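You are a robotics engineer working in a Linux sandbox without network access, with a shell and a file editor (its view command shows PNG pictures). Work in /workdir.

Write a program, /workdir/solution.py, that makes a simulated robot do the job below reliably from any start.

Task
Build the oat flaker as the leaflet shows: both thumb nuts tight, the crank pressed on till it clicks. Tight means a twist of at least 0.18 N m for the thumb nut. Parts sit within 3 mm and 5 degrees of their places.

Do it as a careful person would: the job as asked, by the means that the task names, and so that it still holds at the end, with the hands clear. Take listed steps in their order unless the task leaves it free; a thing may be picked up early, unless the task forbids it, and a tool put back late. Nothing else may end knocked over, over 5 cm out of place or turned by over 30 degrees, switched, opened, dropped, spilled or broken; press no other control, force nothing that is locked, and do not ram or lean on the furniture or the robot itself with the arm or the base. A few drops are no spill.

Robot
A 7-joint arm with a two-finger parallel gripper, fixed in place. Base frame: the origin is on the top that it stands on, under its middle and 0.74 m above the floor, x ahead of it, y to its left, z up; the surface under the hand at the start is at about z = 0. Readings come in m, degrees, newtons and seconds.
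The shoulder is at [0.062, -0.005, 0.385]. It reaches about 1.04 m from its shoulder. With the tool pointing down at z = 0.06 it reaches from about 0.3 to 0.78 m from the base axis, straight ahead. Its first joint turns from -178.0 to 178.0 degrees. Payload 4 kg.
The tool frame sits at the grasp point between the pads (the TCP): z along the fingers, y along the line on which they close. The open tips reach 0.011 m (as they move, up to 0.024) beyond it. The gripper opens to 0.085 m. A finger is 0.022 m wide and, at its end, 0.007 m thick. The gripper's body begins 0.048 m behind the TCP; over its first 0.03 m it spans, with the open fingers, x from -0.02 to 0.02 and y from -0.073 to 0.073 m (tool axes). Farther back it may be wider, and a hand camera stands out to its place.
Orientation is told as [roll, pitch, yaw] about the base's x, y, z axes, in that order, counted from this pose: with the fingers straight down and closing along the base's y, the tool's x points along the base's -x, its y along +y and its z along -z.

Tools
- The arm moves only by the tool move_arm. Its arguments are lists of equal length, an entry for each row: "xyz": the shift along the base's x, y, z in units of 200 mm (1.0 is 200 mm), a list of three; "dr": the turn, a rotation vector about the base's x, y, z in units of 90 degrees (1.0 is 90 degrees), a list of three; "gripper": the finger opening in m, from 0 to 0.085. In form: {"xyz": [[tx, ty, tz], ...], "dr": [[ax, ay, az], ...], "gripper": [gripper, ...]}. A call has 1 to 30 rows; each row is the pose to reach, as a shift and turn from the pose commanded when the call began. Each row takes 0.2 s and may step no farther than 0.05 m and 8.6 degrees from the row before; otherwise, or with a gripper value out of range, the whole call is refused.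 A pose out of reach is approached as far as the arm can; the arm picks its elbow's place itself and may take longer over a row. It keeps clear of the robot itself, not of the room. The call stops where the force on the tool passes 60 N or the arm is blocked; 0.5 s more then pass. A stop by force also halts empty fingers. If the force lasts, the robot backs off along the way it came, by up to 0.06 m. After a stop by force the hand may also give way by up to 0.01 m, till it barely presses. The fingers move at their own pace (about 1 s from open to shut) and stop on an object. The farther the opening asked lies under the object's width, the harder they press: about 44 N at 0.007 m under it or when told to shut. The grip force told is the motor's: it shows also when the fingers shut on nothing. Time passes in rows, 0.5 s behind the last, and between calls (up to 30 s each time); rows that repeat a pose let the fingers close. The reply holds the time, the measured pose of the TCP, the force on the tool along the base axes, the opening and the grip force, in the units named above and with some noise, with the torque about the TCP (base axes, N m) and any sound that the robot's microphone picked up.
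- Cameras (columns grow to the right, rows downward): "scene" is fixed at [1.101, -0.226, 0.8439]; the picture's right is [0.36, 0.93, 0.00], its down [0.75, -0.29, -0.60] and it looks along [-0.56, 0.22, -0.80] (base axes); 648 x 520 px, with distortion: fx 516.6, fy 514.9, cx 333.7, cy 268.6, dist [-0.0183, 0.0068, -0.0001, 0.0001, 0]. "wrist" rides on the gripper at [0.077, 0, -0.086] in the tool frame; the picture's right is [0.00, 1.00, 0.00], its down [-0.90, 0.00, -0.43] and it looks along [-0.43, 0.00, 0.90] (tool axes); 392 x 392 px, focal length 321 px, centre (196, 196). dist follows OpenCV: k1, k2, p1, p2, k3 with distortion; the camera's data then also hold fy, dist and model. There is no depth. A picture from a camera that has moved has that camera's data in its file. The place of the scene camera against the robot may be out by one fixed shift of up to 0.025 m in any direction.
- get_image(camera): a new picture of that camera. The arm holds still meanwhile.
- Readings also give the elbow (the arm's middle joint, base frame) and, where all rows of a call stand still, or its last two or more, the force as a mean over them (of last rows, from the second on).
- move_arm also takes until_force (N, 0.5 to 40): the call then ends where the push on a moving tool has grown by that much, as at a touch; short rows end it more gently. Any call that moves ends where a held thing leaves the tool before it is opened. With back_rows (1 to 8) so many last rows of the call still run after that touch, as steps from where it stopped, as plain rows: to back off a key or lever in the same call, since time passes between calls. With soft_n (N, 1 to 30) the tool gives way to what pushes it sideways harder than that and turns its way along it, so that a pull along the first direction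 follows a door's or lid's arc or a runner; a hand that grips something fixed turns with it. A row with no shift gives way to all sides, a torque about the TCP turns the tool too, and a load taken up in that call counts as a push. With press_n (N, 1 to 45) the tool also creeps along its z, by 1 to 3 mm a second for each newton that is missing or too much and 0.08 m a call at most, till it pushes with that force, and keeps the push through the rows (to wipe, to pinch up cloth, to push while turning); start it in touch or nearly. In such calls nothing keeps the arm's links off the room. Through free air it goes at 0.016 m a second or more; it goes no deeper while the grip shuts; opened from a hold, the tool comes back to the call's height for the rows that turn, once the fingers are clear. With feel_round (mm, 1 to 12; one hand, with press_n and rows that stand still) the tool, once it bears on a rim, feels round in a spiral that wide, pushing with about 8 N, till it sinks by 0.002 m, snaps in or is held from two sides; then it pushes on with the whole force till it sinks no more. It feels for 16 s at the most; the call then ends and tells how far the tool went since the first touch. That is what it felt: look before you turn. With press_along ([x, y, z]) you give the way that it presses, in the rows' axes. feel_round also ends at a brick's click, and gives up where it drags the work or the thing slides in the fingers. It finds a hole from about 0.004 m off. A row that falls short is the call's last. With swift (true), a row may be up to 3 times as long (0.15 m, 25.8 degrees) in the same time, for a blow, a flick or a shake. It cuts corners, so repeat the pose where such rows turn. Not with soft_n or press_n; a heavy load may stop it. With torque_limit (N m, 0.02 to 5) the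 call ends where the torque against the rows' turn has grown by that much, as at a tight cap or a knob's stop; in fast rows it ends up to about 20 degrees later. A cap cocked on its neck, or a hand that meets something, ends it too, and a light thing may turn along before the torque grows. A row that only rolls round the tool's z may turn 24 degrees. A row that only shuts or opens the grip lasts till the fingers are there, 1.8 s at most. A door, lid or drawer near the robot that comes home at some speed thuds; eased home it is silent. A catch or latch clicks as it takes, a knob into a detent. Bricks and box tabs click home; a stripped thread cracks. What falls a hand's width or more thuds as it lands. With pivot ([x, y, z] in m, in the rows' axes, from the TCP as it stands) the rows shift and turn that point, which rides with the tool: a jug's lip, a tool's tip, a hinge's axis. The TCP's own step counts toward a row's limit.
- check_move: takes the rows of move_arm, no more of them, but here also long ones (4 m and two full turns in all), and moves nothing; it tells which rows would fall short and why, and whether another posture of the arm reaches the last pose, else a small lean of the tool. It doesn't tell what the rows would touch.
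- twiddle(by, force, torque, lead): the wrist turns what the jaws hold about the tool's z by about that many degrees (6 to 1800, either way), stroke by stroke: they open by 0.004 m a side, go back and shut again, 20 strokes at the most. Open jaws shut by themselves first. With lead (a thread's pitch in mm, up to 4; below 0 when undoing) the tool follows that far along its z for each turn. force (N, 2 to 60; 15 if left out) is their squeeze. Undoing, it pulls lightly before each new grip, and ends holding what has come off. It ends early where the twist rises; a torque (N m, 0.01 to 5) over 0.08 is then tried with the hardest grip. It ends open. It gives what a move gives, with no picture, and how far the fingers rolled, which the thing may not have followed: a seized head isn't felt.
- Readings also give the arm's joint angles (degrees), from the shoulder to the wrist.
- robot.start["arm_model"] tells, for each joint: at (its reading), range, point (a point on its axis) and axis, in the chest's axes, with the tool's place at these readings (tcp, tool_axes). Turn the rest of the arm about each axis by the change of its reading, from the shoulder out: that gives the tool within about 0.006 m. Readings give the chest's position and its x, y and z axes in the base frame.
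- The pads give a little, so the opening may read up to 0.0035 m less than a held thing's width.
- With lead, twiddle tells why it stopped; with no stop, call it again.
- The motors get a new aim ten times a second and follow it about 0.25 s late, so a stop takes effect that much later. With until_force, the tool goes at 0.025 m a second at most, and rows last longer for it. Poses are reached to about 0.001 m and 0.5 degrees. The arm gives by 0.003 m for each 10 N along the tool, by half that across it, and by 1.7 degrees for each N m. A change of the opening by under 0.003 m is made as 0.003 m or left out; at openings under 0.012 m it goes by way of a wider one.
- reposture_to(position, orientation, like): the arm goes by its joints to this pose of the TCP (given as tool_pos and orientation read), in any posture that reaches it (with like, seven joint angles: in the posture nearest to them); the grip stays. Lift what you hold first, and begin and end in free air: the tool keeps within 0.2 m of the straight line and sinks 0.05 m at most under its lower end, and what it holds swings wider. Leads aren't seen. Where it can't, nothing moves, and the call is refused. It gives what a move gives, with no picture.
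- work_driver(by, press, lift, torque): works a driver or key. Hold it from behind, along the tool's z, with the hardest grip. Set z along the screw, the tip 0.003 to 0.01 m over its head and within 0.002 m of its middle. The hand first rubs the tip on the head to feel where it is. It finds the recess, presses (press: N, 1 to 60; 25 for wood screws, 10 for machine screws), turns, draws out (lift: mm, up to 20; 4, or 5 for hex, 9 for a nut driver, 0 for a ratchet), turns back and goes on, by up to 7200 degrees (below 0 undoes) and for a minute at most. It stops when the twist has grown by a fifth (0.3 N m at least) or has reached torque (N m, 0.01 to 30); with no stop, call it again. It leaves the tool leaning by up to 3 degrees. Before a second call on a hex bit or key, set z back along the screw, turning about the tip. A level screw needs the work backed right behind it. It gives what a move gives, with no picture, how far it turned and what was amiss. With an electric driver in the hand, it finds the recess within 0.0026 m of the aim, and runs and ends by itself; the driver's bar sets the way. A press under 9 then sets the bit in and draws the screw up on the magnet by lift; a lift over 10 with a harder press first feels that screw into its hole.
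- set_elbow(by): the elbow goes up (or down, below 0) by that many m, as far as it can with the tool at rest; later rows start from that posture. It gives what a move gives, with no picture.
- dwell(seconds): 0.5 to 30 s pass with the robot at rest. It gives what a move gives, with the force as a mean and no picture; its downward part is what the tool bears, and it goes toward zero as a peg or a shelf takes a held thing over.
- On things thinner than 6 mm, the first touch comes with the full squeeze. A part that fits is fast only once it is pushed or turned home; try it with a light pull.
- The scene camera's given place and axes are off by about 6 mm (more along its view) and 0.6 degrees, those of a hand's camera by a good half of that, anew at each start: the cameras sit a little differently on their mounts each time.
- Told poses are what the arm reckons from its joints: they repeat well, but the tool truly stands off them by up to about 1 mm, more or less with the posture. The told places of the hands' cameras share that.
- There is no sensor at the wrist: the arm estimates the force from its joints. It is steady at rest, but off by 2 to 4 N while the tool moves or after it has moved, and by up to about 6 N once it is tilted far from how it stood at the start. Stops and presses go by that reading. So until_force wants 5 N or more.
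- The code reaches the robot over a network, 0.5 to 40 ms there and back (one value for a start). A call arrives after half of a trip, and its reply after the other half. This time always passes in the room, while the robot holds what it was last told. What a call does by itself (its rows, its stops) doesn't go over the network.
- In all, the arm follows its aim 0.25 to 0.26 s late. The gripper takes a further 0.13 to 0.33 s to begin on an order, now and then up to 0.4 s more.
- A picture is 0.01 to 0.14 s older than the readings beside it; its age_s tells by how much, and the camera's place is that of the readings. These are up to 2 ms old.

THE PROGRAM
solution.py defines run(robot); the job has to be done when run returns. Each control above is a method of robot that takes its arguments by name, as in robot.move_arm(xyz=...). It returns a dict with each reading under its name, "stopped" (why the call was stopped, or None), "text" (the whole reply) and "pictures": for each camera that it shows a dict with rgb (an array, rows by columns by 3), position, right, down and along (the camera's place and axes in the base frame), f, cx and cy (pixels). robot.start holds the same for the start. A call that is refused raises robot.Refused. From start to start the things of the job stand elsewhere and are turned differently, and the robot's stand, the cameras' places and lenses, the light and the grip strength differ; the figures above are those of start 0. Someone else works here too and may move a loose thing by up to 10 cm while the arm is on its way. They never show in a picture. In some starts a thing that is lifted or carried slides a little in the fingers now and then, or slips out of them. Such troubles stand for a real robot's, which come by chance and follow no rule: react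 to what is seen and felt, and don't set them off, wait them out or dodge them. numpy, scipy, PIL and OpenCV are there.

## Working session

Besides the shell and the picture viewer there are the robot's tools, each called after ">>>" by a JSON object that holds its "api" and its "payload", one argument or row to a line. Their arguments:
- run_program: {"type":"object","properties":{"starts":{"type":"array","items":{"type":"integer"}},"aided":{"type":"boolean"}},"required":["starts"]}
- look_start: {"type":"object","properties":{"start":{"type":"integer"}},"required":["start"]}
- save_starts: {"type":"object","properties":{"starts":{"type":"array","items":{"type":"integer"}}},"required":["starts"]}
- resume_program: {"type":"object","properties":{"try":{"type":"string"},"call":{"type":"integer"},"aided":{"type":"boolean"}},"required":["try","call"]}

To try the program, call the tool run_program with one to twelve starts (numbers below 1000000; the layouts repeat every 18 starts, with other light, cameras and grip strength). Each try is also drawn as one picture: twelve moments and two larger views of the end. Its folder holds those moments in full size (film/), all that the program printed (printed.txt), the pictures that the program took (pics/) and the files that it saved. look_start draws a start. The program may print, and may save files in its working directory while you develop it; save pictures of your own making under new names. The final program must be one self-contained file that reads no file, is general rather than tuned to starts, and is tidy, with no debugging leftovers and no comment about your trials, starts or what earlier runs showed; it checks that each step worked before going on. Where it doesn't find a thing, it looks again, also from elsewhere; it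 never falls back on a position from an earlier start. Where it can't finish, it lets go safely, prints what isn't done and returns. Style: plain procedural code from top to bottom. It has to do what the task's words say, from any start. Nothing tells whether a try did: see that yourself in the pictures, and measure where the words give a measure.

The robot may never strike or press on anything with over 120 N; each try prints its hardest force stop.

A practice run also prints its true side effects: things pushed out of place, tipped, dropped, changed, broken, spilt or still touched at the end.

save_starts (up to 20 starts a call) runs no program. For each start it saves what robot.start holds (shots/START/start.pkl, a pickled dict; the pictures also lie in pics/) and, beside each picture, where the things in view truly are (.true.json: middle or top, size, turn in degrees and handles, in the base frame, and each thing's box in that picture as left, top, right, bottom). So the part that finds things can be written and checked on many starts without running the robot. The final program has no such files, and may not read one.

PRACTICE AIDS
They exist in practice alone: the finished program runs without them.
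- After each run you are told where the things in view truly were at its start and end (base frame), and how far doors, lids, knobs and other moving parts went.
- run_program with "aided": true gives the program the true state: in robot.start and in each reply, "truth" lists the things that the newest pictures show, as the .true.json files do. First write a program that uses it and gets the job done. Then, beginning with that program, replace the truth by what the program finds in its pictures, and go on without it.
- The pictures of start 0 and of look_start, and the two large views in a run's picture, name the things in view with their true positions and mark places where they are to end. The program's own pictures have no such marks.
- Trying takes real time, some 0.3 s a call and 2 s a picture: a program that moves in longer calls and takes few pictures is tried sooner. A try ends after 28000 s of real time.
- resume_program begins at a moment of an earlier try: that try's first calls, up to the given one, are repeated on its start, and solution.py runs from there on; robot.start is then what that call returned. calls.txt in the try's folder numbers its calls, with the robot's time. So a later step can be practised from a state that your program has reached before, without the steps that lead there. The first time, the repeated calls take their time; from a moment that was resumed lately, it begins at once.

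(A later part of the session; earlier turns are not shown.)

```bash
cd /workdir && cat src/70_grips*
```

```text
# ---------------------------------------------------------------- grips

def cloud(xs, ys, zs):
    """Points a millimetre apart that fill a line or a rectangle."""
    spans = [np.arange(span[0], span[-1] + 0.01) for span in map(np.atleast_1d, (xs, ys, zs))]
    return np.stack(np.meshgrid(*spans), -1).reshape(-1, 3) * MM


def grips_on(kind, closing, approach, across, contact, spots, depths, pitches, offsets=(0,), cost=0.0):
    """Tool poses, in a part's frame, whose pads cover enough of the contact points (lengths in mm).

    The pads close along one axis; their tips go so deep past a spot, from a direction pitched about that axis.
    Where they touch a round part along a line, they must also cover some way to both sides of it."""
    found, shape, tip = [], MODELS[kind], tip_reach(across * MM)
    line_contact = (np.ptp(contact, axis=0) > 0).sum() == 1
    aside = 2 * MM * line_contact * unit(np.cross(closing, contact[-1] - contact[0]))
    for side, spot, pitch, depth, offset in itertools.product((1, -1), spots, pitches, depths, offsets):
        z = spin(closing, pitch) @ approach
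        R = np.c_[np.cross(side * closing, z), side * closing, z]
        G = pose(np.array(spot) * MM + z * (depth * MM - tip) + R[:, 0] * offset * MM, R)
        on_pad = apply(inverse(G), contact + np.array([ORIGIN, aside, -aside])[:, None])
        inside = (np.abs(on_pad[..., 0]) < 10.51 * MM) & (on_pad[..., 2] < tip) & (on_pad[..., 2] > tip - 28 * MM)
        on_pad = on_pad[0, inside.all(0)]
        size = len(on_pad) if line_contact else 0.8 * np.sqrt(len(on_pad))
        if size < 5:
            continue
        centre = on_pad.mean(0)
        if distance(hand_shape((across + 3) * MM)["whole"], apply(inverse(G), shape["skin"])).min() > 0.9 * MM:
            lever = apply(G, centre) - shape["middle"]
            found.append({"G": G, "width": across * MM, "centre": centre, "off middle": np.hypot(*lever[:2]),
                          "cost": cost + 10 / min(size, 14) + 25 * np.linalg.norm(lever) + 30 * abs(centre[0])})
    return found


def grips_of(kind):
    """All ways to hold a kind of part."""
    if "grips" in MODELS[kind]:
        return MODELS[kind]["grips"]
    around, upper = range(0, 360, 15), range(-60, 61, 15)
    if kind in ("bearing", "keeper"):
        high = 21 if kind == "bearing" else 12
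        spots = [(0, y, high / 2) for y in (0, 18, 37)]
        top = cloud((-7, 7), (-47, 47), high / 2)
        top = top[(np.abs(np.abs(top[:, 1]) - 15.5 * MM) > 4.5 * MM) | (kind == "keeper")]
        found = (grips_on(kind, X, -Z, 16, cloud(0, (-47, 47), (0.5, high)), spots, (high / 2 - 3, 0.5, -2), around)
                 + grips_on(kind, Z, X, high, top, spots, (5, 1, -2), around))
    elif kind == "scoop":
        found = grips_on(kind, X, -Z, 58, cloud(0, (-38, 38), (2, 35)), [(0, y, 28) for y in (0, 25, -25)],
                         (12, 4), range(-60, 61, 15))
        for y in (-41.6, 41.6):
            found += grips_on(kind, Y, -Z, 2.4, cloud((-24, 24), y, (16, 35.5)), [(0, y, 30)], (0.5, 8, -2),
                              range(-45, 46, 15), (0, 10, -10))
        for roll in (0, 15, -15, 30, -30):
            found += grips_on(kind, spin(Y, roll) @ X, spin(Y, roll) @ -Z, 15.8, cloud(0, (-59, -53), 20),
                              [(0, -58, 20)], (8,), upper, cost=1)
    elif kind == "bridge":
        found = grips_on(kind, Y, -Z, 48, cloud((-55, 55), 0, (0.5, 7.5)), [(x, 0, 4) for x in (0, 20, 40)],
                         (5, 2, 0), range(-45, 46, 15))
    elif kind == "nut":
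        rim = cloud(0, 0, (4.4, 13.5))
        found = grips_on(kind, X, -Z, 25.4, rim, [(0, 0, 9)], (5, 2.5), range(0, 181, 15), (0, 5, -5))
        for low, pitches in ((1.6, (30, 45, 60)), (12.2, (120, 135, 150))):
            found += grips_on(kind, X, -Z, 25.4, rim, [(0, y, low) for y in (0, 2, -2)], (0,), pitches, (11, -11))
    elif kind == "hopper":
        found = grips_on(kind, X, -Z, 58, cloud(0, 0, (43, 65)), [(0, 0, 54)], (8, 2), range(0, 181, 15))
    elif kind == "lid":
        found = (grips_on(kind, X, -Z, 21.6, cloud(0, 0, (19.5, 30.5)), [(0, 0, 25)], (7, 3), range(0, 61, 15), (0, 4, -4))
                 + grips_on(kind, X, -Z, 58.6, cloud(0, 0, (6, 11)), [(0, 0, 8.5)], (4,), range(0, 181, 15), cost=1))
    elif kind == "crank":
        found = []
        for roll in (0, 15, -15, 165, 180, 195):
            found += grips_on(kind, spin(X, roll) @ Z, spin(X, roll) @ Y, 20, cloud((1, 21), 0, 0), [(4, 0, 0), (1, 0, 0)],
                              (6, 3.5), (-30, -15, -7, 0, 7, 15, 30), (0, 2, -2))
    else:
        face = cloud(0, (-14, 14), (-14, 14))
        found = (grips_on(kind, X, -Z, 64, face[np.linalg.norm(face, axis=1) < 14 * MM], [(0, 0, 10)], (4.5,), (0,),
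                          (0, 3.5, -3.5), cost=0.5)
                 + grips_on(kind, Y, -Z, 30, cloud((-31, 31), 0, 0), [(0, 0, 0)], (7,), range(-45, 46, 15)))
    MODELS[kind]["grips"] = {key: np.array([grip[key] for grip in found]) for key in found[0]}
    return MODELS[kind]["grips"]


def symmetries(kind):
    """The turns that leave a part looking as before."""
    if kind in ROUND:
        return [turn(Z, a) for a in range(0, 360, 15)]
    if "roller" in kind:
        return [turn(X, a) @ turn(Z, b) for a in range(0, 360, 5) for b in (0, 180)[:1 + (kind == "idle roller")]]
    same = [turn(Z, a) for a in (0, 180)[:1 + (kind in ("bearing", "keeper", "bridge"))]]
    if kind in ("keeper", "bridge"):
        same += [pose(2 * MODELS[kind]["middle"]) @ turn(Y, 180) @ T for T in same]
    return same


def hand_clearance(tools, opening, skip=(), extra=(), limit=0.01):
    """The least distance between the hand, at any of the tool poses, and the known and extra things."""
    hand = hand_shape(opening)
    tools = np.reshape(tools, (-1, 4, 4))
    least = clearance(hand["fine"] @ tools[:, :3, :3].transpose(0, 2, 1) + tools[:, None, :3, 3], skip, limit)
    things = [(thing["kind"], thing["T"]) for name, thing in WORLD.items() if name not in skip] + list(extra)
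    for (kind, T), tool_pose in itertools.product(things, tools):
        shape, relative = MODELS[kind], inverse(tool_pose) @ T
        if least > 0 and "skin" in shape and distance(hand["whole"], apply(relative, [shape["middle"]]))[0] < shape["radius"]:
            least = min(least, distance(hand["whole"], apply(relative, shape["skin"])).min())
    return least


# ---------------------------------------------------------------- planning how to get a part to its seat

BACK_OFF = 0.05


def stop_at(kind, T, cost=0.0, seat=None, rolls=(0,)):
    """A pose where a part is taken or left, with the tool's pose and a first cost for each grip there.

    A narrow part may be taken with the hand rolled against it: the pads then turn it straight."""
    grips = grips_of(kind)
    tools = (T @ np.array(symmetries(kind)))[:, None] @ grips["G"]
    costs = np.full(tools.shape[:2], cost)
    centres = np.array([pose(centre) for centre in grips["centre"]])
    tools = np.concatenate([tools @ centres @ turn(X, roll) @ np.linalg.inv(centres) for roll in rolls])
    costs = np.concatenate([costs + np.where(grips["width"] < 0.022, abs(roll) / 4, np.inf if roll else 0) for roll in rolls])
    tilt = np.degrees(np.arccos(np.clip(-tools[..., 2, 2], -1, 1)))
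    lowest = (tools[..., 2, 3] + tip_reach(grips["width"]) * tools[..., 2, 2] - 0.011 * np.abs(tools[..., 2, 0])
              - (grips["width"] / 2 + 0.007) * np.abs(tools[..., 2, 1]))
    floor = BOARD_TOP if apply(T, MODELS[kind]["corners"])[:, 2].min() > BOARD_TOP - MM else 0
    costs += (tilt / 40) ** 2 + 1.5 * tools[..., 2, 0].clip(-1, 0) ** 2
    for failed in STATE["failed"]:
        costs += 2.5 * ((np.abs(tools - failed)[..., :3, :] < (0.2, 0.2, 0.2, 0.012)).all((-1, -2)))
    costs[(tilt > 92) | (lowest < floor + MM)] = np.inf
    if seat and kind in ("bearing", "keeper", "bridge"):
        costs += (grips["off middle"] / 0.015) ** 2
    if seat and kind == "nut":
        costs[:, (grips["G"][:, 2, 2] > -0.999) | (np.abs(grips["centre"][:, 0]) > MM)] = np.inf
    open_ = np.isfinite(costs)
    if open_.any():
        q, ok = postures(tools[open_])
        costs[open_] += np.where(ok, 0.12 * (q[:, 4] ** 2 + q[:, 6] ** 2) + 3 * (np.abs(q[:, 3] - 1.45) - 0.75).clip(0) ** 2
                                 + 2 * q[:, 2] ** 2, np.inf)
    return {"T": T, "tools": tools, "costs": costs, "openings": {}, "seat": seat}


def way_in(T, seat):
    """The tool poses that lead to a tool pose: along the fingers, or along a seat's path."""
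    if seat is None:
        return [shifted(T, -BACK_OFF * T[:3, 2]), T]
    return [shifted(T, shift) for shift in seat["path"]] + [T]


def try_out(name, kind, stop, variant, grip):
    """What the tightness of the room costs for one grip at one stop, and how wide to open there."""
    T, across, seat = stop["tools"][variant, grip], grips_of(kind)["width"][grip], stop["seat"]
    if clearance(apply(T, hand_shape(across + 6 * MM)["fine"]), (name,), 2 * MM) < MM:
        return np.inf, None
    ins, outs = way_in(T, seat), way_in(T, None)
    ways = ins, outs, [T, shifted(T, 0.07 * Z)], [outs[0], shifted(outs[0], 0.07 * Z)]
    paths = [np.concatenate([line(a, b, 0.02) for a, b in zip(way, way[1:])]) for way in ways]
    q, ok = postures(ins[0])
    if not ok[0] or not line_reachable(np.concatenate(paths), q[0]):
        return np.inf, None
    others = [other for other in WORLD if other not in FLOOR]
    if hand_clearance(T, across, others) < 1.2 * MM:
        return np.inf, None
    best = (np.inf, None)
    for play in (3 * MM,) if seat else (7 * MM, 4 * MM):
        opening = min(0.085, max(0.0125, across + 2 * play))
        room = hand_clearance(paths[1], opening, FLOOR + (name,))
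        if room < MM or hand_clearance(paths[1], opening, others, [(kind, stop["T"])]) < MM:
            continue
        if seat:
            room = min(room, hand_clearance(paths[0], across, (name,)))
            load = apply(inverse(T) @ stop["T"], MODELS[kind]["skin"])
            if clearance(np.array([apply(at, load) for at in paths[0]]), (name, "frame")) < 2 * MM:
                continue
        if room >= MM:
            best = min(best, (3.5 * max(0, 1 - room / (7 * MM)) ** 2 + 0.6 * (play == 4 * MM), opening))
            if room > 6 * MM:
                break
    return best


def chosen(kind, stop, variant, grip):
    T = stop["tools"][variant, grip]
    return {"tool": T, "part": T @ inverse(grips_of(kind)["G"][grip]), "opening": stop["openings"][variant, grip],
            "seat": stop["seat"]}


def best_stop(name, stops, grip):
    """The cheapest of the stops at which the hand can leave a part that it holds by a given grip."""
    options = sorted((cost, k, variant) for k, stop in enumerate(stops) for variant, cost in enumerate(stop["costs"][:, grip]))
    for cost, k, variant in options:
        if np.isfinite(cost):
            cost, stops[k]["openings"][variant, grip] = try_out(name, KINDS[name], stops[k], variant, grip)
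            if np.isfinite(cost):
                return chosen(KINDS[name], stops[k], variant, grip)
    return None


def cheapest_plan(name, kind, first, between, seats):
    """The first transfer on the cheapest way from a stop to one of the seats, by any of the stops between."""
    stops = [first] + between + seats
    grip_costs = grips_of(kind)["cost"] + 2.5
    table = np.array([stop["costs"].min(0) for stop in stops])
    for _ in range(1500):
        remaining = np.r_[np.full(1 + len(between), np.inf), np.zeros(len(seats))]
        for _ in range(4):
            onward = table[1:] + remaining[1:, None]
            total = table[:1 + len(between)] + grip_costs + onward.min(0)
            remaining[:1 + len(between)] = total.min(1)
        if not np.isfinite(remaining[0]):
            return None
        steps, here = [], 0
        while here <= len(between) and len(steps) < 8:
            grip = total[here].argmin()
            steps += [(here, grip), (1 + onward[:, grip].argmin(), grip)]
            here = steps[-1][0]
        steps = [(k, stops[k]["costs"][:, grip].argmin(), grip) for k, grip in steps]
        untried = [(k, variant, grip) for k, variant, grip in steps if (variant, grip) not in stops[k]["openings"]]
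        if not untried:
            take, leave = [chosen(kind, stops[k], variant, grip) for k, variant, grip in steps[:2]]
            grips, grip = grips_of(kind), steps[0][2]
            hold = {"index": grip, "grip": inverse(grips["G"][grip]), "width": grips["width"][grip],
                    "centre": grips["centre"][grip]}
            return {"take": take, "leave": leave, "hold": hold, "cost": remaining[0], "transfers": len(steps) // 2}
        for k, variant, grip in untried:
            cost, stops[k]["openings"][variant, grip] = try_out(name, kind, stops[k], variant, grip)
            stops[k]["costs"][variant, grip] += cost
            table[k, grip] = stops[k]["costs"][:, grip].min()
    return None


def free_spots(name):
    """Places on the board with room round them and within easy reach, the best first."""
    spots = apply(WORLD["board"]["T"], np.mgrid[-0.38:0.38:39j, -0.07:0.07:8j, BOARD_TOP:BOARD_TOP:1j].reshape(3, -1).T)
    room = np.array([clearance(spot + np.outer((0.005, 0.06), Z), FLOOR + (name,), 0.11) for spot in spots])
    merit = np.where(room > min(0.04, MODELS[KINDS[name]]["radius"] + 0.012), room, -np.inf)
    merit -= 0.25 * np.abs(np.linalg.norm(spots, axis=1) - 0.52)
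    best = []
    while len(best) < 3 and np.isfinite(merit.max()):
        best.append(spots[merit.argmax()])
        merit[np.linalg.norm(spots - best[-1], axis=1) < 0.07] = -np.inf
    return best


def resting_stops(name, spot):
    """The poses in which a part can be left at a spot, to be taken again by another grip."""
    kind, stops = KINDS[name], []
    shape = MODELS[kind]
    for side in UNDERSIDES[kind]:
        upright_round = kind in ROUND and abs(side[2]) == 1
        for yaw in range(0, 360, 360 if upright_round else 30) if np.abs(side).max() == 1 else ():
            R = spin(Z, yaw) @ aligning(side, -Z)
            T = pose(spot - R @ shape["middle"], R)
            T = shifted(T, Z * (BOARD_TOP - apply(T, shape["corners"])[:, 2].min()))
            if clearance(apply(T, shape["skin"]), FLOOR + (name,)) > 8 * MM:
                stops.append(stop_at(kind, T))
    return stops


def plan_for(name):
    """How to take a part and where to leave it next: in one of the seats, or on the board in another pose."""
    kind = KINDS[name]
    rolls = (0, 8, -8, 15, -15, 22, -22, 30, -30) if kind in ("bearing", "keeper") else (0,)
    first = stop_at(kind, WORLD[name]["T"], rolls=rolls)
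    goals = [stop_at(kind, seat["T"], seat["cost"], seat) for seat in seats_for(kind)]
    best = cheapest_plan(name, kind, first, [], goals)
    for spot in free_spots(name) if best is None or best["cost"] > 11 else ():
        plan = cheapest_plan(name, kind, first, resting_stops(name, spot), goals)
        if plan and (best is None or plan["cost"] < best["cost"]):
            best = plan
        if plan:
            break
    return best


# ---------------------------------------------------------------- the seats (mm, in the frame's axes)

def join(name, home, T):
    """Makes a seated part one with the frame's model; T is its pose in the frame's axes."""
    STATE["seated"][name] = {"kind": KINDS[name], "home": home, "T": T}
    WORLD.pop(name, None)
    MODELS["frame"] = joined(MODELS["frame"], MODELS[KINDS[name]], T)


def nominal_seats(kind):
    """Where a kind of part belongs."""
    places = {"scoop": [(0, -6, 15.5)], "bearing": [(-42, 0, 71.2), (42, 0, 71.2)], "idle roller": [(0, 15.5, 87.3)],
              "drive roller": [(0, -15.5, 87.3)], "keeper": [(-42, 0, 92.2), (42, 0, 92.2)], "bridge": [(0, 0, 104.2)],
              "nut": [(-42, 0, 112.2), (42, 0, 112.2)], "hopper": [(0, 0, 105.2)], "lid": [(0, 0, 165.2)],
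              "crank": [(63, -15.5, 87.3)]}
    return [pose(np.array(place) * MM) for place in places[kind]]


def seats_for(kind):
    """The free seats of a kind of part: where it is let go, and the shifts that lead there."""
    frame, seats = WORLD["frame"]["T"], []
    for home in nominal_seats(kind):
        if any(part["kind"] == kind and np.linalg.norm(home[:2, 3] - part["home"][:2, 3]) < 5 * MM for part in STATE["seated"].values()):
            continue
        above = 129 - home[2, 3] / MM
        if kind == "scoop":
            ways = [(pose(), [(0, -out, 125), (0, -out, 20), (0, -out, 1.5), (0, 0, 1.5)], cost)
                    for out, cost in ((60, 0), (40, 1), (20, 2))]
        elif kind == "crank":
            ways = [(pose(out * MM * X) @ turn(X, a), [(34 - out, 0, 0), (22 - out, 0, 0)], out + 2 + abs(a) / 60)
                    for a in range(-90, 91, 15) for out in (-2, 0.5, 3, 6)]
        elif kind == "nut":
            ways = [(pose(8 * MM * Z), [(0, 0, 30), (0, 0, 9)], 0)]
        elif kind in ("hopper", "lid"):
            ways = [(pose(), [(0, 0, 40), (0, 0, 12)], 0)]
        elif "roller" in kind:
            ways = [(pose(high * MM * Z), [(0, 0, 70), (0, 0, 22)], 0.15 * high) for high in (0, 2.5)]
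        else:
            ways = [(pose(high * MM * Z), [(0, 0, above + 20 - high), (0, 0, above - high)], 0.15 * high)
                    for high in ((0, 3, 5.5) if kind == "keeper" else (0,))]
        for change, path, cost in ways:
            seats.append({"home": home, "T": frame @ home @ change, "cost": cost, "shifts": np.array(path) * MM,
                          "path": np.array(path) * MM @ frame[:3, :3].T})
    return seats
```

```bash
cd /workdir && cat src/85_handling* src/86_nudging* src/87_fastening* src/90_main*
```

```text
# ---------------------------------------------------------------- taking and leaving parts

# In mm: how far aside and how high a seated part may seem to be, and how far its seat truly lets it move.
LEEWAY = {"scoop": (2.3, 3, 2.3), "idle roller": (4, 4.2, (2, 0.3, 0)), "drive roller": (4, 4.2, (2, 0.3, 0)),
          "nut": (3, 3, 0), "hopper": (3.5, 3, 1), "lid": (4, 3, 2), "crank": (5, 3.5, (2, 0, 0))}


def feel(goal, step=2 * MM, limit=7):
    """Moves gently, and stops at a touch; gives the distance that was left."""
    move(goal, step=step, until_force=limit)
    return gap(goal, tool())[0]


def holding():
    """Whether the fingers still stand at the held part's width."""
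    return -4.5 * MM < width() - STATE["held"]["width"] < 3 * MM


def held_corners():
    return apply(tool() @ STATE["held"]["grip"], MODELS[STATE["held"]["kind"]]["corners"])


def lift():
    """Raises the held part off what it lay on, and clear of the frame's pins if it was among them."""
    frame, corners = WORLD["frame"]["T"], held_corners()
    if (np.abs(apply(inverse(frame), corners.mean(0))[:2]) > (0.07, 0.06)).any():
        return move(shifted(tool(), 0.04 * Z), step=0.008)
    rise = apply(frame, MODELS["frame"]["corners"])[:, 2].max() + 0.015 - corners[:, 2].min()
    return feel(shifted(tool(), max(rise, 0.03) * frame[:3, 2]), 5 * MM, 12) < 3 * MM


def take(name, plan):
    """Picks a part up; False if it isn't in the hand afterwards."""
    kind, goal, opening = KINDS[name], plan["take"]["tool"], plan["take"]["opening"]
    back = pose(-BACK_OFF * Z)
    if not travel(goal @ back, opening):
        return False
    before = WORLD[name]["T"]
    T, quality = fit(kind, before, [snap()], (name,), trust((0.3, 0.3, 2), (2, 2, 0.3)) + spin_lock(kind, before))
    if quality < 0.35 or gap(T, before)[0] > 5 * MM:
        return False
    goal = T @ inverse(before) @ goal
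    settle(goal @ back)
    if feel(goal, 4 * MM, 8) < 2 * MM:
        fingers(0)
        STATE["held"] = {"name": name, "kind": kind, **plan["hold"]}
        STATE["held"]["grip"] = pose(apply(inverse(tool()), goal[:3, 3]) * (1, 0, 1)) @ plan["hold"]["grip"]
        if holding():
            del WORLD[name]
            if lift() and holding() and see_grip(snap()) > 0.4:
                return True
            put(name, kind, T)
            if holding():
                feel(goal, 4 * MM)
        STATE["held"] = None
        fingers(opening)
    move(tool() @ back, step=0.012)
    return False


def let_go(opening):
    """Opens the fingers and backs away along them."""
    held, STATE["held"] = STATE["held"], None
    put(held["name"], held["kind"], tool() @ held["grip"])
    fingers(opening)
    move(tool() @ pose(-BACK_OFF * Z), step=0.012)


def set_down(stop):
    """Leaves the held part on the board; False if the hand couldn't get there."""
    held = STATE["held"]
    if not travel(shifted(stop["part"] @ inverse(held["grip"]), 0.04 * Z)) or not holding():
        return False
    see_grip(snap())
    goal = stop["part"] @ inverse(held["grip"])
    settle(shifted(goal, 0.012 * Z))
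    feel(shifted(goal, -0.5 * MM * Z), 1.5 * MM, 6)
    let_go(stop["opening"])
    return True


def put_aside():
    """Frees the hand: sets down what it still holds, wherever there is room."""
    held = STATE["held"]
    for spot in free_spots(held["name"]):
        stop = holding() and best_stop(held["name"], resting_stops(held["name"], spot), held["index"])
        if stop and set_down(stop):
            return
    if holding():
        feel(shifted(tool(), Z * (BOARD_TOP - held_corners()[:, 2].min())), 4 * MM)
        let_go(min(0.085, held["width"] + 0.012))
    else:
        STATE["held"], STATE["lost"][held["name"]] = None, tool()[:3, 3]


def work_in(goal, along):
    """Slides the held part home, and feels round for the way wherever it catches; with a nut it always does."""
    def ahead():
        return (goal[:3, 3] - tool()[:3, 3]) @ along

    STATE["clicked"] = False
    for near in {"nut": (-3, 2.5, 3.5, 3.5), "crank": (6,) * 4}.get(STATE["held"]["kind"], (2.8,) * 5):
        feel(shifted(STATE["aim"], (max(ahead(), 0) + 0.5 * MM) * along), 3 * MM, 6)
        if not holding() or STATE["clicked"] or ahead() < near * MM:
            return holding() and (STATE["clicked"] or ahead() > -6 * MM)
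        move(STATE["aim"], rest=2, press_n=9, feel_round=3, press_along=along.tolist())
    return False


def bring_to_seat(stop):
    """Carries the held part along its seat's path, looking at part and frame on the way."""
    held, seat = STATE["held"], stop["seat"]
    release = inverse(WORLD["frame"]["T"]) @ stop["part"]

    def aim(shift):
        return WORLD["frame"]["T"] @ pose(shift) @ release @ inverse(held["grip"])

    if not travel(aim(seat["shifts"][0])):
        return False
    for count, shift in enumerate(seat["shifts"]):
        if count and feel(aim(shift), 5 * MM) > 2.5 * MM or not holding():
            return False
        if count < 2:
            view = snap()
            if see_grip(view) < 0.4 or not see_frame([view]):
                return False
            settle(aim(shift))
    return work_in(aim(ORIGIN), -unit(seat["path"][-1]))


def back_out(stop):
    """Draws the hand back out of a seat that the part didn't go into."""
    out = unit(stop["seat"]["path"][-1])
    left = (stop["tool"][:3, 3] + stop["seat"]["path"][0] - tool()[:3, 3]) @ out
    if left > 0 and gap(stop["tool"], tool())[0] < 0.15:
        feel(shifted(tool(), left * out), 5 * MM, 20)


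def check_seat(name, home):
    """Looks whether a part that was let go sits in its seat, and if so counts it to the frame."""
    kind = KINDS[name]
    for last_try in (False, True):
        put(name, kind, WORLD["frame"]["T"] @ home)
        views = views_round(middle_of(name), 0.21, (35, 50), (name,))
        if views and see_frame(views):
            break
        if last_try:
            return False
        locate_frame()
    frame = WORLD["frame"]["T"]
    if kind == "crank":
        guesses = [frame @ home @ pose(out * MM * X) @ turn(X, a) for out in (0, 7) for a in (0, 15, -15, 35, -35, 60, -60, 90, -90)]
    else:
        guesses = [frame @ pose(high * MM * Z) @ home for high in (0, 5, 9, 20, 30, 41)]
    T, quality = max((fit(kind, guess, views, (name,), trust(3, 3) + spin_lock(kind, guess)) for guess in guesses),
                     key=lambda found: found[1] - 0.05 * (gap(found[0], guesses[0])[0] > 3 * MM))
    put(name, kind, T)
    off = difference(inverse(frame) @ T, home)[3:] / MM
    aside, high, play = LEEWAY.get(kind, (3.5, 3.5, 0.4))
    askew = angle(T[:3, 0], frame[:3, 0]) if kind == "crank" else gap(T, frame @ home)[1]
    if quality < 0.45 or np.hypot(*off[:2]) > aside or abs(off[2]) > high or askew > (8 if kind in ("nut", "crank") else 4):
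        return False
    join(name, home, shifted(home, np.clip(off, -np.array(play), play) * (MM, MM, 0)))
    return True


# ---------------------------------------------------------------- pushing things with the finger tips

def tips_at(point, R, opening, towards):
    """The tool pose at which the finger tips, where they stand out farthest in a direction, are at a point."""
    half = opening / 2 + 7.5 * MM
    corners = np.array([(x, y, tip_reach(opening)) for x in (-0.011, 0.011) for y in (-half, half)]) @ R.T
    ahead = corners @ towards
    return pose(point - corners[ahead > ahead.max() - MM].mean(0), R)


def can_follow(tools, opening, skip):
    """Whether the hand can go through the tool poses without touching anything but what is skipped."""
    path = np.concatenate([line(a, b, 0.01) for a, b in zip(tools, tools[1:])])
    q, ok = postures(path[0])
    return ok[0] and line_reachable(path, q[0]) and hand_clearance(path, opening, skip) > 1.5 * MM


def steady_frame():
    """Shoves the frame a little further onto the board if it stands so far over the edge that a push would tip it."""
    frame, board = WORLD["frame"]["T"], WORLD["board"]["T"]
    across = apply(inverse(board), frame[:3, 3])[1]
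    inward, over = -np.sign(across) * board[:3, 1], abs(across) - 0.072
    if over < 0.014:
        return
    side = min((0.07 * X, -0.07 * X, 0.06 * Y, -0.06 * Y), key=lambda side: frame[:3, :3] @ unit(side) @ inward)
    push = -unit(frame[:3, :3] @ side * (1, 1, 0))
    far, skin = min(over / (push @ inward) + 0.008, 0.044 - STATE["shoved"]), apply(frame, MODELS["frame"]["skin"])
    while far > 0 and clearance(skin + np.linspace(0.3, 1, 4)[:, None, None] * far * push, FLOOR + ("frame",)) < 4 * MM:
        far -= 4 * MM
    contact = np.r_[apply(frame, side)[:2], BOARD_TOP + 3 * MM]
    for lean, opening, facing in itertools.product((18, 12, 25, 6), (0.07, 0.03), (-1, 1)) if far > 0.015 else ():
        R = spin(np.cross(push, Z), lean) @ np.c_[facing * push, facing * np.cross(-Z, push), -Z]
        touch = tips_at(contact, R, opening, push - 0.5 * Z)
        above, ready, end = [shifted(touch, shift) for shift in (0.06 * Z - 0.012 * push, -0.012 * push, far * push)]
        if (can_follow([above, ready, shifted(touch, -4 * MM * push)], opening, ())
                and can_follow([touch, end], opening, ("frame",)) and travel(above, opening)):
            if feel(ready, 4 * MM) < 3 * MM:
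                feel(end, 3 * MM, 28)
            moved = max(0, (tool()[:3, 3] - touch[:3, 3]) @ push)
            move(ready)
            move(above)
            STATE["shoved"] += max(moved, 0.012)
            put("frame", "frame", pose(frame[:3, 3] + moved * push, aligning(frame[:3, 2], Z) @ frame[:3, :3]))
            if not measure_frame():
                locate_frame()
            return


def drags(name):
    """The shifts that would bring a part into more room without running it into anything, the best first."""
    skin = apply(WORLD[name]["T"], shape_of(name)["skin"])
    skip = (name, "table") + ("board",) * bool(skin[:, 2].min() > BOARD_TOP - 3 * MM)
    least = min(clearance(skin, skip), 2 * MM) - MM
    options = []
    for a, far in itertools.product(range(0, 360, 15), (0.02, 0.04)):
        shift = far * heading(a)
        middle = middle_of(name) + shift
        if clearance(skin + np.linspace(0.25, 1, 4)[:, None, None] * shift, skip) > least:
            merit = clearance(skin + shift, skip) - 0.15 * abs(np.linalg.norm(middle) - 0.52)
            options.append((merit - 3 * max(0, off_board(middle) - 0.04) + RANDOM.uniform(0, 3 * MM), shift))
    return [shift for _, shift in sorted(options, key=lambda option: -option[0])]


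def drag(name):
    """Draws a part that no grip reaches into more room, under the shut finger tips; False if it can't be reached."""
    skin, middle = apply(WORLD[name]["T"], shape_of(name)["skin"]), middle_of(name)
    top = skin[np.argmax(skin[:, 2] - 0.4 * np.linalg.norm((skin - middle)[:, :2], axis=1))]
    top = skin[(skin[:, 2] > top[2] - MM) & (np.linalg.norm(skin - top, axis=1) < 0.012)].mean(0)
    leans = [spin(np.cross(middle, Z), tilt) for tilt in (0, 15, 25, 35)]
    for shift, lean, yaw in itertools.product(drags(name)[:8], leans, range(0, 360, 15)):
        touch = tips_at(top + 2.5 * MM * unit(shift), lean @ spin(Z, yaw) @ TOOL_DOWN, 0, -Z)
        above = shifted(touch, 0.05 * Z)
        if (can_follow([above, touch, shifted(touch, shift)], 0, (name,))
                and can_follow([above, shifted(touch, 4 * MM * Z)], 0, ()) and travel(above, 0)):
            feel(shifted(touch, -3 * MM * Z), 3 * MM, 5)
            move(STATE["aim"], rest=3, press_n=8, press_along=(-Z).tolist())
            move(shifted(STATE["aim"], shift), step=3 * MM, press_n=8, press_along=(-Z).tolist())
            move(shifted(tool(), 0.05 * Z), step=0.012)
            put(name, KINDS[name], shifted(WORLD[name]["T"], 0.8 * shift))
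            return True
    return False


# ---------------------------------------------------------------- the thumb nuts and the crank

PITCH = 1.25  # mm
THREAD_START = 8.3 * MM  # above a nut's seat


def twist(by, torque):
    """Turns the nut between the fingers; gives how far they rolled with it, and whether the twist rose to the torque."""
    reply = STATE["robot"].twiddle(by=by, force=15, torque=torque, lead=PITCH if by > 0 else -PITCH)
    note(reply)
    STATE["opening"] = max(width(), 0.038)
    if width() < 0.035:
        fingers(0.038)
    why = str(reply.get("stopped"))
    return reply.get("fingers rolled", 0) * ("nothing" not in why), "rose to the torque" in why


def round_nut(home, height, R):
    """The tool pose, turned much like R, whose pads cover a nut that stands so high above its seat."""
    frame = WORLD["frame"]["T"]
    return pose(apply(frame, home[:3, 3] + (height + 3 * MM + tip_reach(0.0254)) * Z), aligning(R[:, 2], -frame[:3, 2]) @ R)


def screw_down(home):
    """Runs the nut that is between the fingers down its stud and tightens it; False if it didn't get tight."""
    STATE["held"], turned = None, 0
    for by in (360, 720, 720, 720, 540, 360):
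        rolled, rose = twist(by, 0.24)
        turned += rolled
        settle(round_nut(home, max(0, THREAD_START - turned / 360 * PITCH * MM), tool()[:3, :3]))
        if rose or rolled < by / 2:
            break
    tight = (rose or rolled > 0) and any(twist(40, torque)[1] for torque in (0.34, 0.26, 0.21))
    move(tool() @ pose(-BACK_OFF * Z), step=0.012)
    return tight


def screw_again(name, home):
    """Goes back to a nut that is on its stud but not tight in its seat, eases it and screws it down anew."""
    height = np.clip(apply(inverse(WORLD["frame"]["T"]), WORLD[name]["T"][:3, 3])[2] - home[2, 3], 0, THREAD_START)
    tools = np.array([round_nut(home, height, spin(Z, yaw) @ TOOL_DOWN) for yaw in range(0, 360, 30)])
    q, ok = postures(tools)
    goal = tools[np.argmin(np.abs(q[:, 6]) + 10 * ~ok)]
    if not travel(goal @ pose(-BACK_OFF * Z), 0.042) or feel(goal, 4 * MM, 8) > 2 * MM:
        return False
    twist(-200, 0.6)
    return screw_down(home)


def press_on():
    """Pushes the held crank along the shaft until it clicks; False if it isn't even on the shaft.

    After the click the roller is eased back to the middle of its end play."""
    along = -WORLD["frame"]["T"][:3, 0]
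    for push in (7, 11):
        feel(shifted(tool(), 9 * MM * along), 1.5 * MM, push)
        if STATE["clicked"]:
            move(shifted(tool(), -2 * MM * along))
            return True
    here = shifted(tool(), -MM * along)
    move(here)
    borne = feel(shifted(here, -6 * MM * Z), 1.5 * MM, 6) > 2 * MM
    move(here)
    return borne and holding()


def push_home(home):
    """Pushes with the finger tips on the hub of the crank that hangs on the shaft; False if it didn't go home."""
    frame = WORLD["frame"]["T"]
    put("crank", "crank", frame @ home)
    STATE["clicked"] = False
    for yaw, lean in itertools.product((180, 0), (0, 15, 30)):
        R = spin(Y, lean) @ spin(Z, yaw) @ TOOL_DOWN
        goal = frame @ pose(home[:3, 3] + (0.033, 0, -0.007) - tip_reach(0) * R[:, 2], R)
        ready = shifted(goal, 0.028 * frame[:3, 0])
        if postures([goal, ready])[1].all() and travel(shifted(ready, 0.04 * Z), 0):
            feel(ready, 4 * MM)
            left = feel(shifted(goal, -8 * MM * frame[:3, 0]), 2 * MM, 8)
            if not STATE["clicked"]:
                left = feel(shifted(goal, -8 * MM * frame[:3, 0]), MM, 8)
            move(ready, step=0.012)
            move(shifted(ready, 0.05 * Z))
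            return STATE["clicked"] or 2 * MM < left < 9 * MM
    return False


def threaded_on(name):
    """The seat of a nut that is on its stud, or of the crank when it is on the shaft; else None."""
    at = apply(inverse(WORLD["frame"]["T"]), WORLD[name]["T"][:3, 3])
    axis = {"nut": Z, "crank": X}.get(KINDS[name])
    for seat in seats_for(KINDS[name]) if axis is not None else ():
        off = at - seat["home"][:3, 3]
        if np.linalg.norm(np.cross(off, axis)) < 4 * MM and -7 * MM < off @ axis < 13 * MM:
            return seat["home"]
    return None


# ---------------------------------------------------------------- the job

ORDER = ["scoop", "bearing 1", "bearing 2", "idle roller", "drive roller", "keeper 1", "keeper 2", "bridge",
         "nut 1", "nut 2", "hopper", "lid", "crank"]


def transfer(name, plan):
    """Takes a part to a better place on the board, or into its seat; gives the seat if it was made fast there."""
    kind, stop = KINDS[name], plan["leave"]
    if not take(name, plan):
        STATE["failed"].append(plan["take"]["tool"])
        return None
    if stop["seat"] is None:
        if not set_down(stop):
            STATE["failed"].append(stop["tool"])
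            put_aside()
        return None
    home = stop["seat"]["home"]
    if kind != "crank":
        home = home @ inverse(stop["seat"]["T"]) @ stop["part"]
    if not bring_to_seat(stop) or kind == "crank" and not press_on():
        STATE["failed"].append(stop["tool"])
        back_out(stop)
        put_aside()
        locate_frame()
        return None
    if kind == "nut":
        fast = screw_down(home)
    else:
        let_go(stop["opening"])
        fast = kind != "crank" or STATE["clicked"] or push_home(home)
    put(name, kind, WORLD["frame"]["T"] @ home)
    return home if fast else None


def install(name):
    """Gets one part from wherever it lies into its seat."""
    for _ in range(14):
        steady_frame()
        if not locate(name):
            raise Stuck(f"the {KINDS[name]} was not found")
        home = threaded_on(name)
        if home is not None:
            fast = push_home(home) if name == "crank" else screw_again(name, home)
        else:
            plan = plan_for(name)
            if plan is None:
                drag(name)
                continue
            home = transfer(name, plan)
            fast = home is not None
        if fast and check_seat(name, home):
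            return
    raise Stuck(f"the {KINDS[name]} could not be brought into its seat")


def run(robot):
    connect(robot)
    try:
        take_stock()
        for name in ORDER:
            install(name)
        print("The oat flaker is built.")
    except (Stuck, robot.Refused) as reason:
        print(f"Stopped: {reason}. Not fitted:", ", ".join(name for name in ORDER if name not in STATE["seated"]))
        if STATE["held"]:
            put_aside()
    feel(shifted(tool(), 0.05 * Z), 5 * MM)
```

```bash
cd /workdir && cat lg.sh; cat dev_log.py | head -150; W=190 V="get_image\|let_go\|feel left [01]\|moved" bash lg.sh 025_start5 "INSTALL keeper 2" 90
```

```text
# lg.sh run pattern-from [lines]
cut -c1-${W:-160} runs/$1/log.txt | sed 's/stopped: stopped in //; s/the force on the tool changed by as much as */touch /; s/it sank and bears again, or is held from two/sank/' | awk -v p="$2" '$0~p{f=1} f' | grep -v "${V:-let_go\|bring_to_seat True\|INSTALLED\|zzzz}" | head -${3:-60}


import pickle, time, base64, zlib
_LOG = open('log.txt', 'w', buffering=1); _N = [0]; _D = [0]
STOP_AFTER = None
RESUME = None
def log(*a): print(f"{STATE.get('reply', {}).get('time_s', 0):.0f}s #{_N[0]}", *a, file=_LOG)
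def f1(v): return '[' + ' '.join(f'{x:.1f}' for x in np.ravel(v)) + ']'
def d6(A, B, axes=np.eye(3)):
    d = difference(A, B); return f"turn{f1(np.degrees(d[:3] @ axes))} shift{f1(1e3 * d[3:] @ axes)}"
_USUAL = ('text', 'time_s', 'tool_pos', 'orientation', 'contact_force', 'mean force', 'wrist_torque', 'width', 'gripper_force', 'joint angles', 'elbow', 'chest position', 'chest axes', 'pictures', 'truth', 'taken')
class Spy:
    def __init__(s, r): s.r = r; s.start = r.start; s.Refused = r.Refused
    def __getattr__(s, n):
        def call(**k):
            _N[0] += 1; before = tool() if 'reply' in STATE else None
            try: out = getattr(s.r, n)(**k)
            except s.r.Refused as e: _N[0] -= 1; log('REFUSED', n, str(e)[:40], f1(np.degrees(joints())), f1(k.get('like', [])), f1(1e3 * tool()[:3, 3]), f1(1e3 * np.array(k.get('position', [])))); raise
            other = {a: b for a, b in out.items() if not a.startswith(('stopped', 'joints allow')) and a not in _USUAL}
            if n not in ('move_arm', 'get_image', 'reposture_to'): log('  ', n, k, str(out.get('stopped'))[:70], other, 'w', out.get('width'), 'tq', out.get('wrist_torque'))
            elif out.get('stopped') or other or 'short' in out['text'] or 'press_n' in k:
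                log('  ', n, 'stopped:', str(out.get('stopped'))[:62], 'F', out.get('contact_force'), 'w', out.get('width'), other)
            if 'press_n' in k: log('     moved (tool axes)', f1(1e3 * (np.array(out['tool_pos']) - before[:3, 3]) @ before[:3, :3]))
            if n == 'get_image': STATE['last picture'] = out['pictures'][k['camera']]
            if 'truth' in out: STATE['truth'] = out['truth']
            return out
        return call
def _save(view, tag, extra=()):
    K = 2
    im = cv2.resize(np.clip(view['rgb'], 0, 255).astype(np.uint8), None, fx=K, fy=K, interpolation=cv2.INTER_CUBIC)
    items = [(n, MODELS[t['kind']], t['T'], (255, 0, 255)) for n, t in WORLD.items() if n in KINDS] + [('h', s, T, (0, 255, 0)) for s, T in view['holding']]
    for name, sh, T, col in items:
        idx, c = outline(sh, T, view, (name, id(sh)) if name == 'h' else (name,))
        for u in (pixels(view, apply(T, sh['point'][idx])) + 0.5) * K - 0.5: cv2.circle(im, tuple(int(round(x)) for x in u), 1, col, -1)
    _D[0] += 1; cv2.imwrite(f'd{_N[0]:04d}_{_D[0] % 10}_{tag}.jpg', im[:, :, ::-1], [1, 85])
def _wrap(name, after):
    inner = globals()[name]
    def outer(*a, **k):
        ctx = {'grip': STATE.get('held') and STATE['held']['grip'], 'frame': WORLD.get('frame', {}).get('T'), 't': time.process_time(), 'W': {n: t['T'] for n, t in WORLD.items()}}
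        out = inner(*a, **k); after(out, ctx, *a, **k); return out
    globals()[name] = outer
_TRUE = {'frame': 'flaker frame', 'scoop': 'flake scoop', 'bearing': 'bearing bar', 'keeper': 'keeper bar', 'bridge': 'bridge plate', 'lid': 'hopper lid', 'nut': 'thumb nut', 'crank': 'crank handle'}
def _err(kind, T, axes=np.eye(3)):
    ts = [np.array(t['centre']) for t in STATE.get('truth', ()) if t['name'] == _TRUE.get(kind, kind)]
    m = apply(T, (BARE_FRAME if kind == 'frame' else MODELS[kind])['middle'])
    if not ts: return ''
    t = min((t for t in STATE['truth'] if t['name'] == _TRUE.get(kind, kind)), key=lambda t: np.linalg.norm(t['centre'] - m))
    return 'ERR' + f1(1e3 * (m - t['centre']) @ axes) + f" tilt {angle(T[:3, 0 if kind == 'crank' or 'roller' in kind else 2], Z):.0f}/{t['tilt']}" 
_wrap('see_grip', lambda q, c, v: (log(f"   grip q={q:.2f}", d6(STATE['held']['grip'], c['grip']), _err(STATE['held']['kind'], v['tool'] @ STATE['held']['grip'], v['tool'][:3, :3])), _save(v, 'grip')))
_wrap('see_frame', lambda ok, c, vs: (log('   frame', ok, d6(WORLD['frame']['T'], c['frame'], c['frame'][:3, :3]), _err('frame', WORLD['frame']['T'], vs[-1]['tool'][:3, :3])), len(vs) > 1 or _save(vs[-1], 'frame')))
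_wrap('views_round', lambda vs, c, *a, **k: STATE.update({'last views': vs}))
_wrap('recognise', lambda r, c, n, *a, **k: STATE.get('stocked') and log(f"   recognise {n} q={r['quality']:.2f}", (f1(1e3 * apply(r['T'], MODELS[KINDS[n]]['middle'])), f"up {f1(r['T'][2, :3] * 10)}") if r['T'] is not None else ''))
_wrap('which_way_round', lambda r, c, n, T, vs: log(f"   way round margin {r[1]:.2f} views {len(vs)} turned {gap(r[0], T)[1]:.0f} up {f1(r[0][2, :3] * 10)}"))
_wrap('locate', lambda ok, c, n: log('  locate', n, ok, d6(WORLD[n]['T'], c['W'][n]) if n in WORLD and n in c['W'] else '', _err(KINDS[n], WORLD[n]['T']) if n in WORLD else ''))
_wrap('plan_for', lambda p, c, n: log('  plan', n, p and f"cost {p['cost']:.1f} x{p['transfers']} w{p['hold']['width'] * 1e3:.0f} G{f1(1e3 * inverse(p['hold']['grip'])[:3, 3])} dir{f1(10 * p['hold']['grip'][2, :3])} tilts {angle(p['take']['tool'][:3, 2], -Z):.0f},{angle(p['leave']['tool'][:3, 2], -Z):.0f} open {p['take']['opening'] * 1e3:.0f}", f"{time.process_time() - c['t']:.0f}s"))
_wrap('take', lambda ok, c, n, p: log('  take', n, ok, 'w', width(), 'F', STATE['reply']['gripper_force']))
_wrap('travel', lambda ok, c, *a, **k: ok or log('   travel failed'))
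_wrap('feel', lambda left, c, *a, **k: log(f"   feel left {left * 1e3:.1f} F", f1(force())))
for _n in ('set_down', 'put_aside', 'bring_to_seat', 'let_go'): _wrap(_n, lambda ok, c, *a, _n=_n, **k: log('  ' + _n, ok))
def _seat(ok, c, n, home):
    T = STATE['seated'][n]['T'] if ok else inverse(WORLD['frame']['T']) @ WORLD[n]['T'] if n in WORLD and 'frame' in WORLD else home
    log('  check_seat', n, ok, d6(T, home), STATE.pop('seat fit', ''), _err(KINDS[n], WORLD['frame']['T'] @ T) if 'frame' in WORLD else '')
    for v in STATE['last views']: _save(v, 'seat')
_wrap('check_seat', _seat)
_wrap('join', lambda r, c, n, home, T: n in c['W'] and STATE.update({'seat fit': 'seen ' + d6(inverse(WORLD['frame']['T']) @ c['W'][n], home)}))
def _stock(ok, c):
    STATE['stocked'] = True
    log('stock', ok, 'mount', d6(STATE['mount'], STATE['told mount']), 'missing', [n for n in KINDS if n not in WORLD])
_wrap('take_stock', _stock)
_snap = snap
def snap():
    v = _snap()
    with open('snaps.pkl', 'ab') as f:
        pickle.dump({'n': _N[0], 'pic': STATE['last picture'], 'tool': v['tool'], 'opening': v['opening'], 'held': STATE['held'] and dict(STATE['held']), 'mount': STATE['mount'],
                     'told mount': STATE['told mount'], 'world': {n: dict(t) for n, t in WORLD.items()}, 'seated': dict(STATE['seated'])}, f)
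    return v
class TooMany(Exception): pass
_TRIES = [0]; MAX_TRIES = 7
_locate = locate
def locate(name):
    _TRIES[0] += name != 'frame'
    if _TRIES[0] > MAX_TRIES: raise TooMany
    return _locate(name)
_install, _run, _take_stock, _connect = install, run, take_stock, connect
def _checkpoint(tag):
    keep = {k: v for k, v in STATE.items() if k not in ('robot', 'reply', 'truth', 'last picture', 'last views')}
    pickle.dump((keep, dict(WORLD), {k: v for k, v in STATE['reply'].items() if k != 'pictures'}), open(f"ck_{_N[0]:04d}_{tag.replace(' ', '')}.pkl", 'wb'))
def install(name):
    if name in STATE['seated']: return True
    _checkpoint(name); log('INSTALL', name)
    _TRIES[0] = 0
    try: _install(name)
    except (TooMany, Stuck) as e: log('FAILED', name, repr(e)); raise Stuck('dev: ' + repr(e))
    log('INSTALLED', name)
    if name == STOP_AFTER or name == 'crank': _checkpoint('end')
    if name == STOP_AFTER: raise Stuck('dev stop')
def _restore(robot):
    n, (keep, world, reply) = pickle.loads(zlib.decompress(base64.b64decode(RESUME)))
    _N[0] = n; STATE.clear(); STATE.update(keep, robot=robot, reply=reply); WORLD.clear(); WORLD.update(world)
    STATE.setdefault('failed', []); STATE.setdefault('clicked', False); STATE.setdefault('shoved', 0)
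    for name, part in list(STATE['seated'].items()): join(name, part['home'], part['T'] if abs(part['T'][2, 3] - part['home'][2, 3]) < 1e-6 else part['home'])
def run(robot):
    global take_stock, connect
    if RESUME: connect, take_stock = _restore, lambda: True
    _run(Spy(robot))
for _n in ('screw_down', 'screw_again', 'press_on', 'push_home', 'drag', 'measure_frame', 'locate_frame'): _wrap(_n, lambda ok, c, *a, _n=_n, **k: log('  ' + _n, ok))
584s #294 INSTALL keeper 2
591s #298    recognise keeper 2 q=0.82 ('[396.6 749.7 8.1]', 'up [-10.0 0.0 0.0]')
591s #298   locate keeper 2 True turn[-10.4 -0.1 -0.0] shift[1.1 -3.1 2.6] ERR[-0.4 0.7 0.1] tilt 90/90
591s #298   plan keeper 2 None 3s
605s #301    move_arm row 18: touch F [-2.6, 1.3, 2.8] w 0.0 {}
609s #302    move_arm stopped: None F [-2.2, 0.7, 6.2] w 0.0 {}
611s #303    move_arm stopped: None F [2.4, -3.3, 7.0] w 0.0 {}
616s #304   drag True
622s #308    recognise keeper 2 q=0.93 ('[387.0 745.7 6.2]', 'up [-0.0 -0.0 10.0]')
630s #312    recognise keeper 2 q=0.88 ('[387.2 745.4 6.3]', 'up [-0.0 0.0 10.0]')
630s #312   locate keeper 2 True turn[5.3 -125.0 -125.4] shift[18.3 -14.3 -7.7] 
630s #312   plan keeper 2 None 4s
641s #315    move_arm stopped: None F [-2.2, 0.4, 7.2] w 0.0 {}
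643s #316    move_arm stopped: None F [3.1, -1.0, 10.2] w 0.0 {}
648s #317   drag True
655s #322    recognise keeper 2 q=0.91 ('[353.7 765.7 6.2]', 'up [0.0 -0.0 10.0]')
655s #322   locate keeper 2 True turn[-0.0 -0.1 178.8] shift[-5.7 4.3 -0.1] ERR[-0.3 0.7 0.2] tilt 0/180
655s #322   plan keeper 2 cost 13.4 x1 w16 G[0.0 -0.0 -20.7] dir[0.0 0.0 10.0] tilts 22,0 open 24 2s
675s #332   take keeper 2 False w 0.0241 F 0.1
680s #336    recognise keeper 2 q=0.86 ('[352.9 780.0 6.3]', 'up [0.0 0.0 10.0]')
689s #341    recognise keeper 2 q=0.86 ('[352.9 779.5 6.4]', 'up [0.0 0.0 10.0]')
689s #341   locate keeper 2 True turn[0.0 0.1 -0.2] shift[-0.9 13.8 0.2] 
689s #341   plan keeper 2 cost 13.1 x1 w16 G[0.0 -6.9 31.8] dir[0.0 2.6 -9.7] tilts 21,15 open 24 3s
711s #350    grip q=0.37 turn[0.0 0.0 0.0] shift[0.0 0.0 0.0] ERR[0.3 1.3 -0.3] tilt 14/180
717s #353   take keeper 2 False w 0.0237 F 0.0
724s #357    recognise keeper 2 q=0.88 ('[353.0 780.2 6.1]', 'up [0.0 0.0 10.0]')
724s #357   locate keeper 2 True turn[0.0 0.0 2.1] shift[-0.3 1.1 -0.3] 
724s #357   plan keeper 2 cost 13.7 x1 w16 G[0.0 0.0 32.7] dir[0.0 0.0 -10.0] tilts 22,0 open 24 2s
740s #365   take keeper 2 False w 0.0241 F 0.1
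746s #369    recognise keeper 2 q=0.86 ('[352.1 793.1 6.2]', 'up [0.0 0.0 10.0]')
755s #373    recognise keeper 2 q=0.84 ('[352.1 792.9 6.3]', 'up [0.0 0.0 10.0]')
755s #373   locate keeper 2 True turn[0.0 0.0 -0.2] shift[-0.9 12.7 0.2] 
755s #373   plan keeper 2 cost 18.3 x2 w16 G[0.0 37.0 32.7] dir[0.0 0.0 -10.0] tilts 22,0 open 24 5s
771s #381   take keeper 2 False w 0.0241 F 0.1
777s #385    recognise keeper 2 q=0.93 ('[352.5 799.4 6.4]', 'up [0.0 0.0 10.0]')
777s #385   locate keeper 2 True turn[0.1 -0.0 -5.5] shift[0.4 6.6 0.1] ERR[-0.5 1.4 0.4] tilt 0/180
777s #385   plan keeper 2 cost 18.8 x2 w16 G[0.0 37.0 32.7] dir[0.0 0.0 -10.0] tilts 22,0 open 24 5s
800s #393   take keeper 2 False w 0.0241 F 0.1
800s #393 FAILED keeper 2 TooMany()
```

```bash
cd /workdir && W=190 V="zzzz" bash lg.sh 025_start5 "cost 13.4 x1 w16" 50; ls runs/025_start5 | grep "d03[2-9]"; sed -n '325,353p' runs/025_start5/calls.txt | cut -c1-200
```

```text
655s #322   plan keeper 2 cost 13.4 x1 w16 G[0.0 -0.0 -20.7] dir[0.0 0.0 10.0] tilts 22,0 open 24 2s
671s #329    feel left 1.0 F [-0.7 0.6 0.1]
675s #332   take keeper 2 False w 0.0241 F 0.1
680s #336    recognise keeper 2 q=0.86 ('[352.9 780.0 6.3]', 'up [0.0 0.0 10.0]')
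689s #341    recognise keeper 2 q=0.86 ('[352.9 779.5 6.4]', 'up [0.0 0.0 10.0]')
689s #341   locate keeper 2 True turn[0.0 0.1 -0.2] shift[-0.9 13.8 0.2] 
689s #341   plan keeper 2 cost 13.1 x1 w16 G[0.0 -6.9 31.8] dir[0.0 2.6 -9.7] tilts 21,15 open 24 3s
708s #347    feel left 0.6 F [-1.5 0.8 -1.2]
711s #350    grip q=0.37 turn[0.0 0.0 0.0] shift[0.0 0.0 0.0] ERR[0.3 1.3 -0.3] tilt 14/180
714s #351    feel left 1.5 F [-2.7 1.9 -1.1]
717s #353   take keeper 2 False w 0.0237 F 0.0
724s #357    recognise keeper 2 q=0.88 ('[353.0 780.2 6.1]', 'up [0.0 0.0 10.0]')
724s #357   locate keeper 2 True turn[0.0 0.0 2.1] shift[-0.3 1.1 -0.3] 
724s #357   plan keeper 2 cost 13.7 x1 w16 G[0.0 0.0 32.7] dir[0.0 0.0 -10.0] tilts 22,0 open 24 2s
736s #362    feel left 0.9 F [-1.6 2.0 -0.7]
740s #365   take keeper 2 False w 0.0241 F 0.1
746s #369    recognise keeper 2 q=0.86 ('[352.1 793.1 6.2]', 'up [0.0 0.0 10.0]')
755s #373    recognise keeper 2 q=0.84 ('[352.1 792.9 6.3]', 'up [0.0 0.0 10.0]')
755s #373   locate keeper 2 True turn[0.0 0.0 -0.2] shift[-0.9 12.7 0.2] 
755s #373   plan keeper 2 cost 18.3 x2 w16 G[0.0 37.0 32.7] dir[0.0 0.0 -10.0] tilts 22,0 open 24 5s
766s #378    feel left 0.9 F [-1.4 2.9 -1.6]
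771s #381   take keeper 2 False w 0.0241 F 0.1
777s #385    recognise keeper 2 q=0.93 ('[352.5 799.4 6.4]', 'up [0.0 0.0 10.0]')
777s #385   locate keeper 2 True turn[0.1 -0.0 -5.5] shift[0.4 6.6 0.1] ERR[-0.5 1.4 0.4] tilt 0/180
777s #385   plan keeper 2 cost 18.8 x2 w16 G[0.0 37.0 32.7] dir[0.0 0.0 -10.0] tilts 22,0 open 24 5s
796s #390    feel left 0.7 F [0.1 0.7 -0.8]
800s #393   take keeper 2 False w 0.0241 F 0.1
800s #393 FAILED keeper 2 TooMany()
803s #394    feel left 0.4 F [-2.7 1.7 -0.6]
d0350_7_grip.jpg
325 665.9 s reposture_to
326 666.0 s get_image
327 666.7 s move_arm
328 667.5 s move_arm
329 670.6 s move_arm
330 671.9 s move_arm
331 673.2 s move_arm
332 674.7 s move_arm
333 676.0 s move_arm
334 676.0 s get_image
335 680.0 s reposture_to
336 680.0 s get_image
337 681.5 s move_arm
338 681.5 s get_image
339 682.7 s move_arm
340 688.7 s reposture_to
341 688.7 s get_image
342 698.2 s reposture_to
343 703.4 s reposture_to
344 703.4 s get_image
345 704.4 s move_arm
346 705.1 s move_arm
347 708.2 s move_arm
348 709.5 s move_arm
349 711.0 s move_arm
350 711.0 s get_image
351 713.8 s move_arm
352 715.2 s move_arm
353 716.9 s move_arm
```

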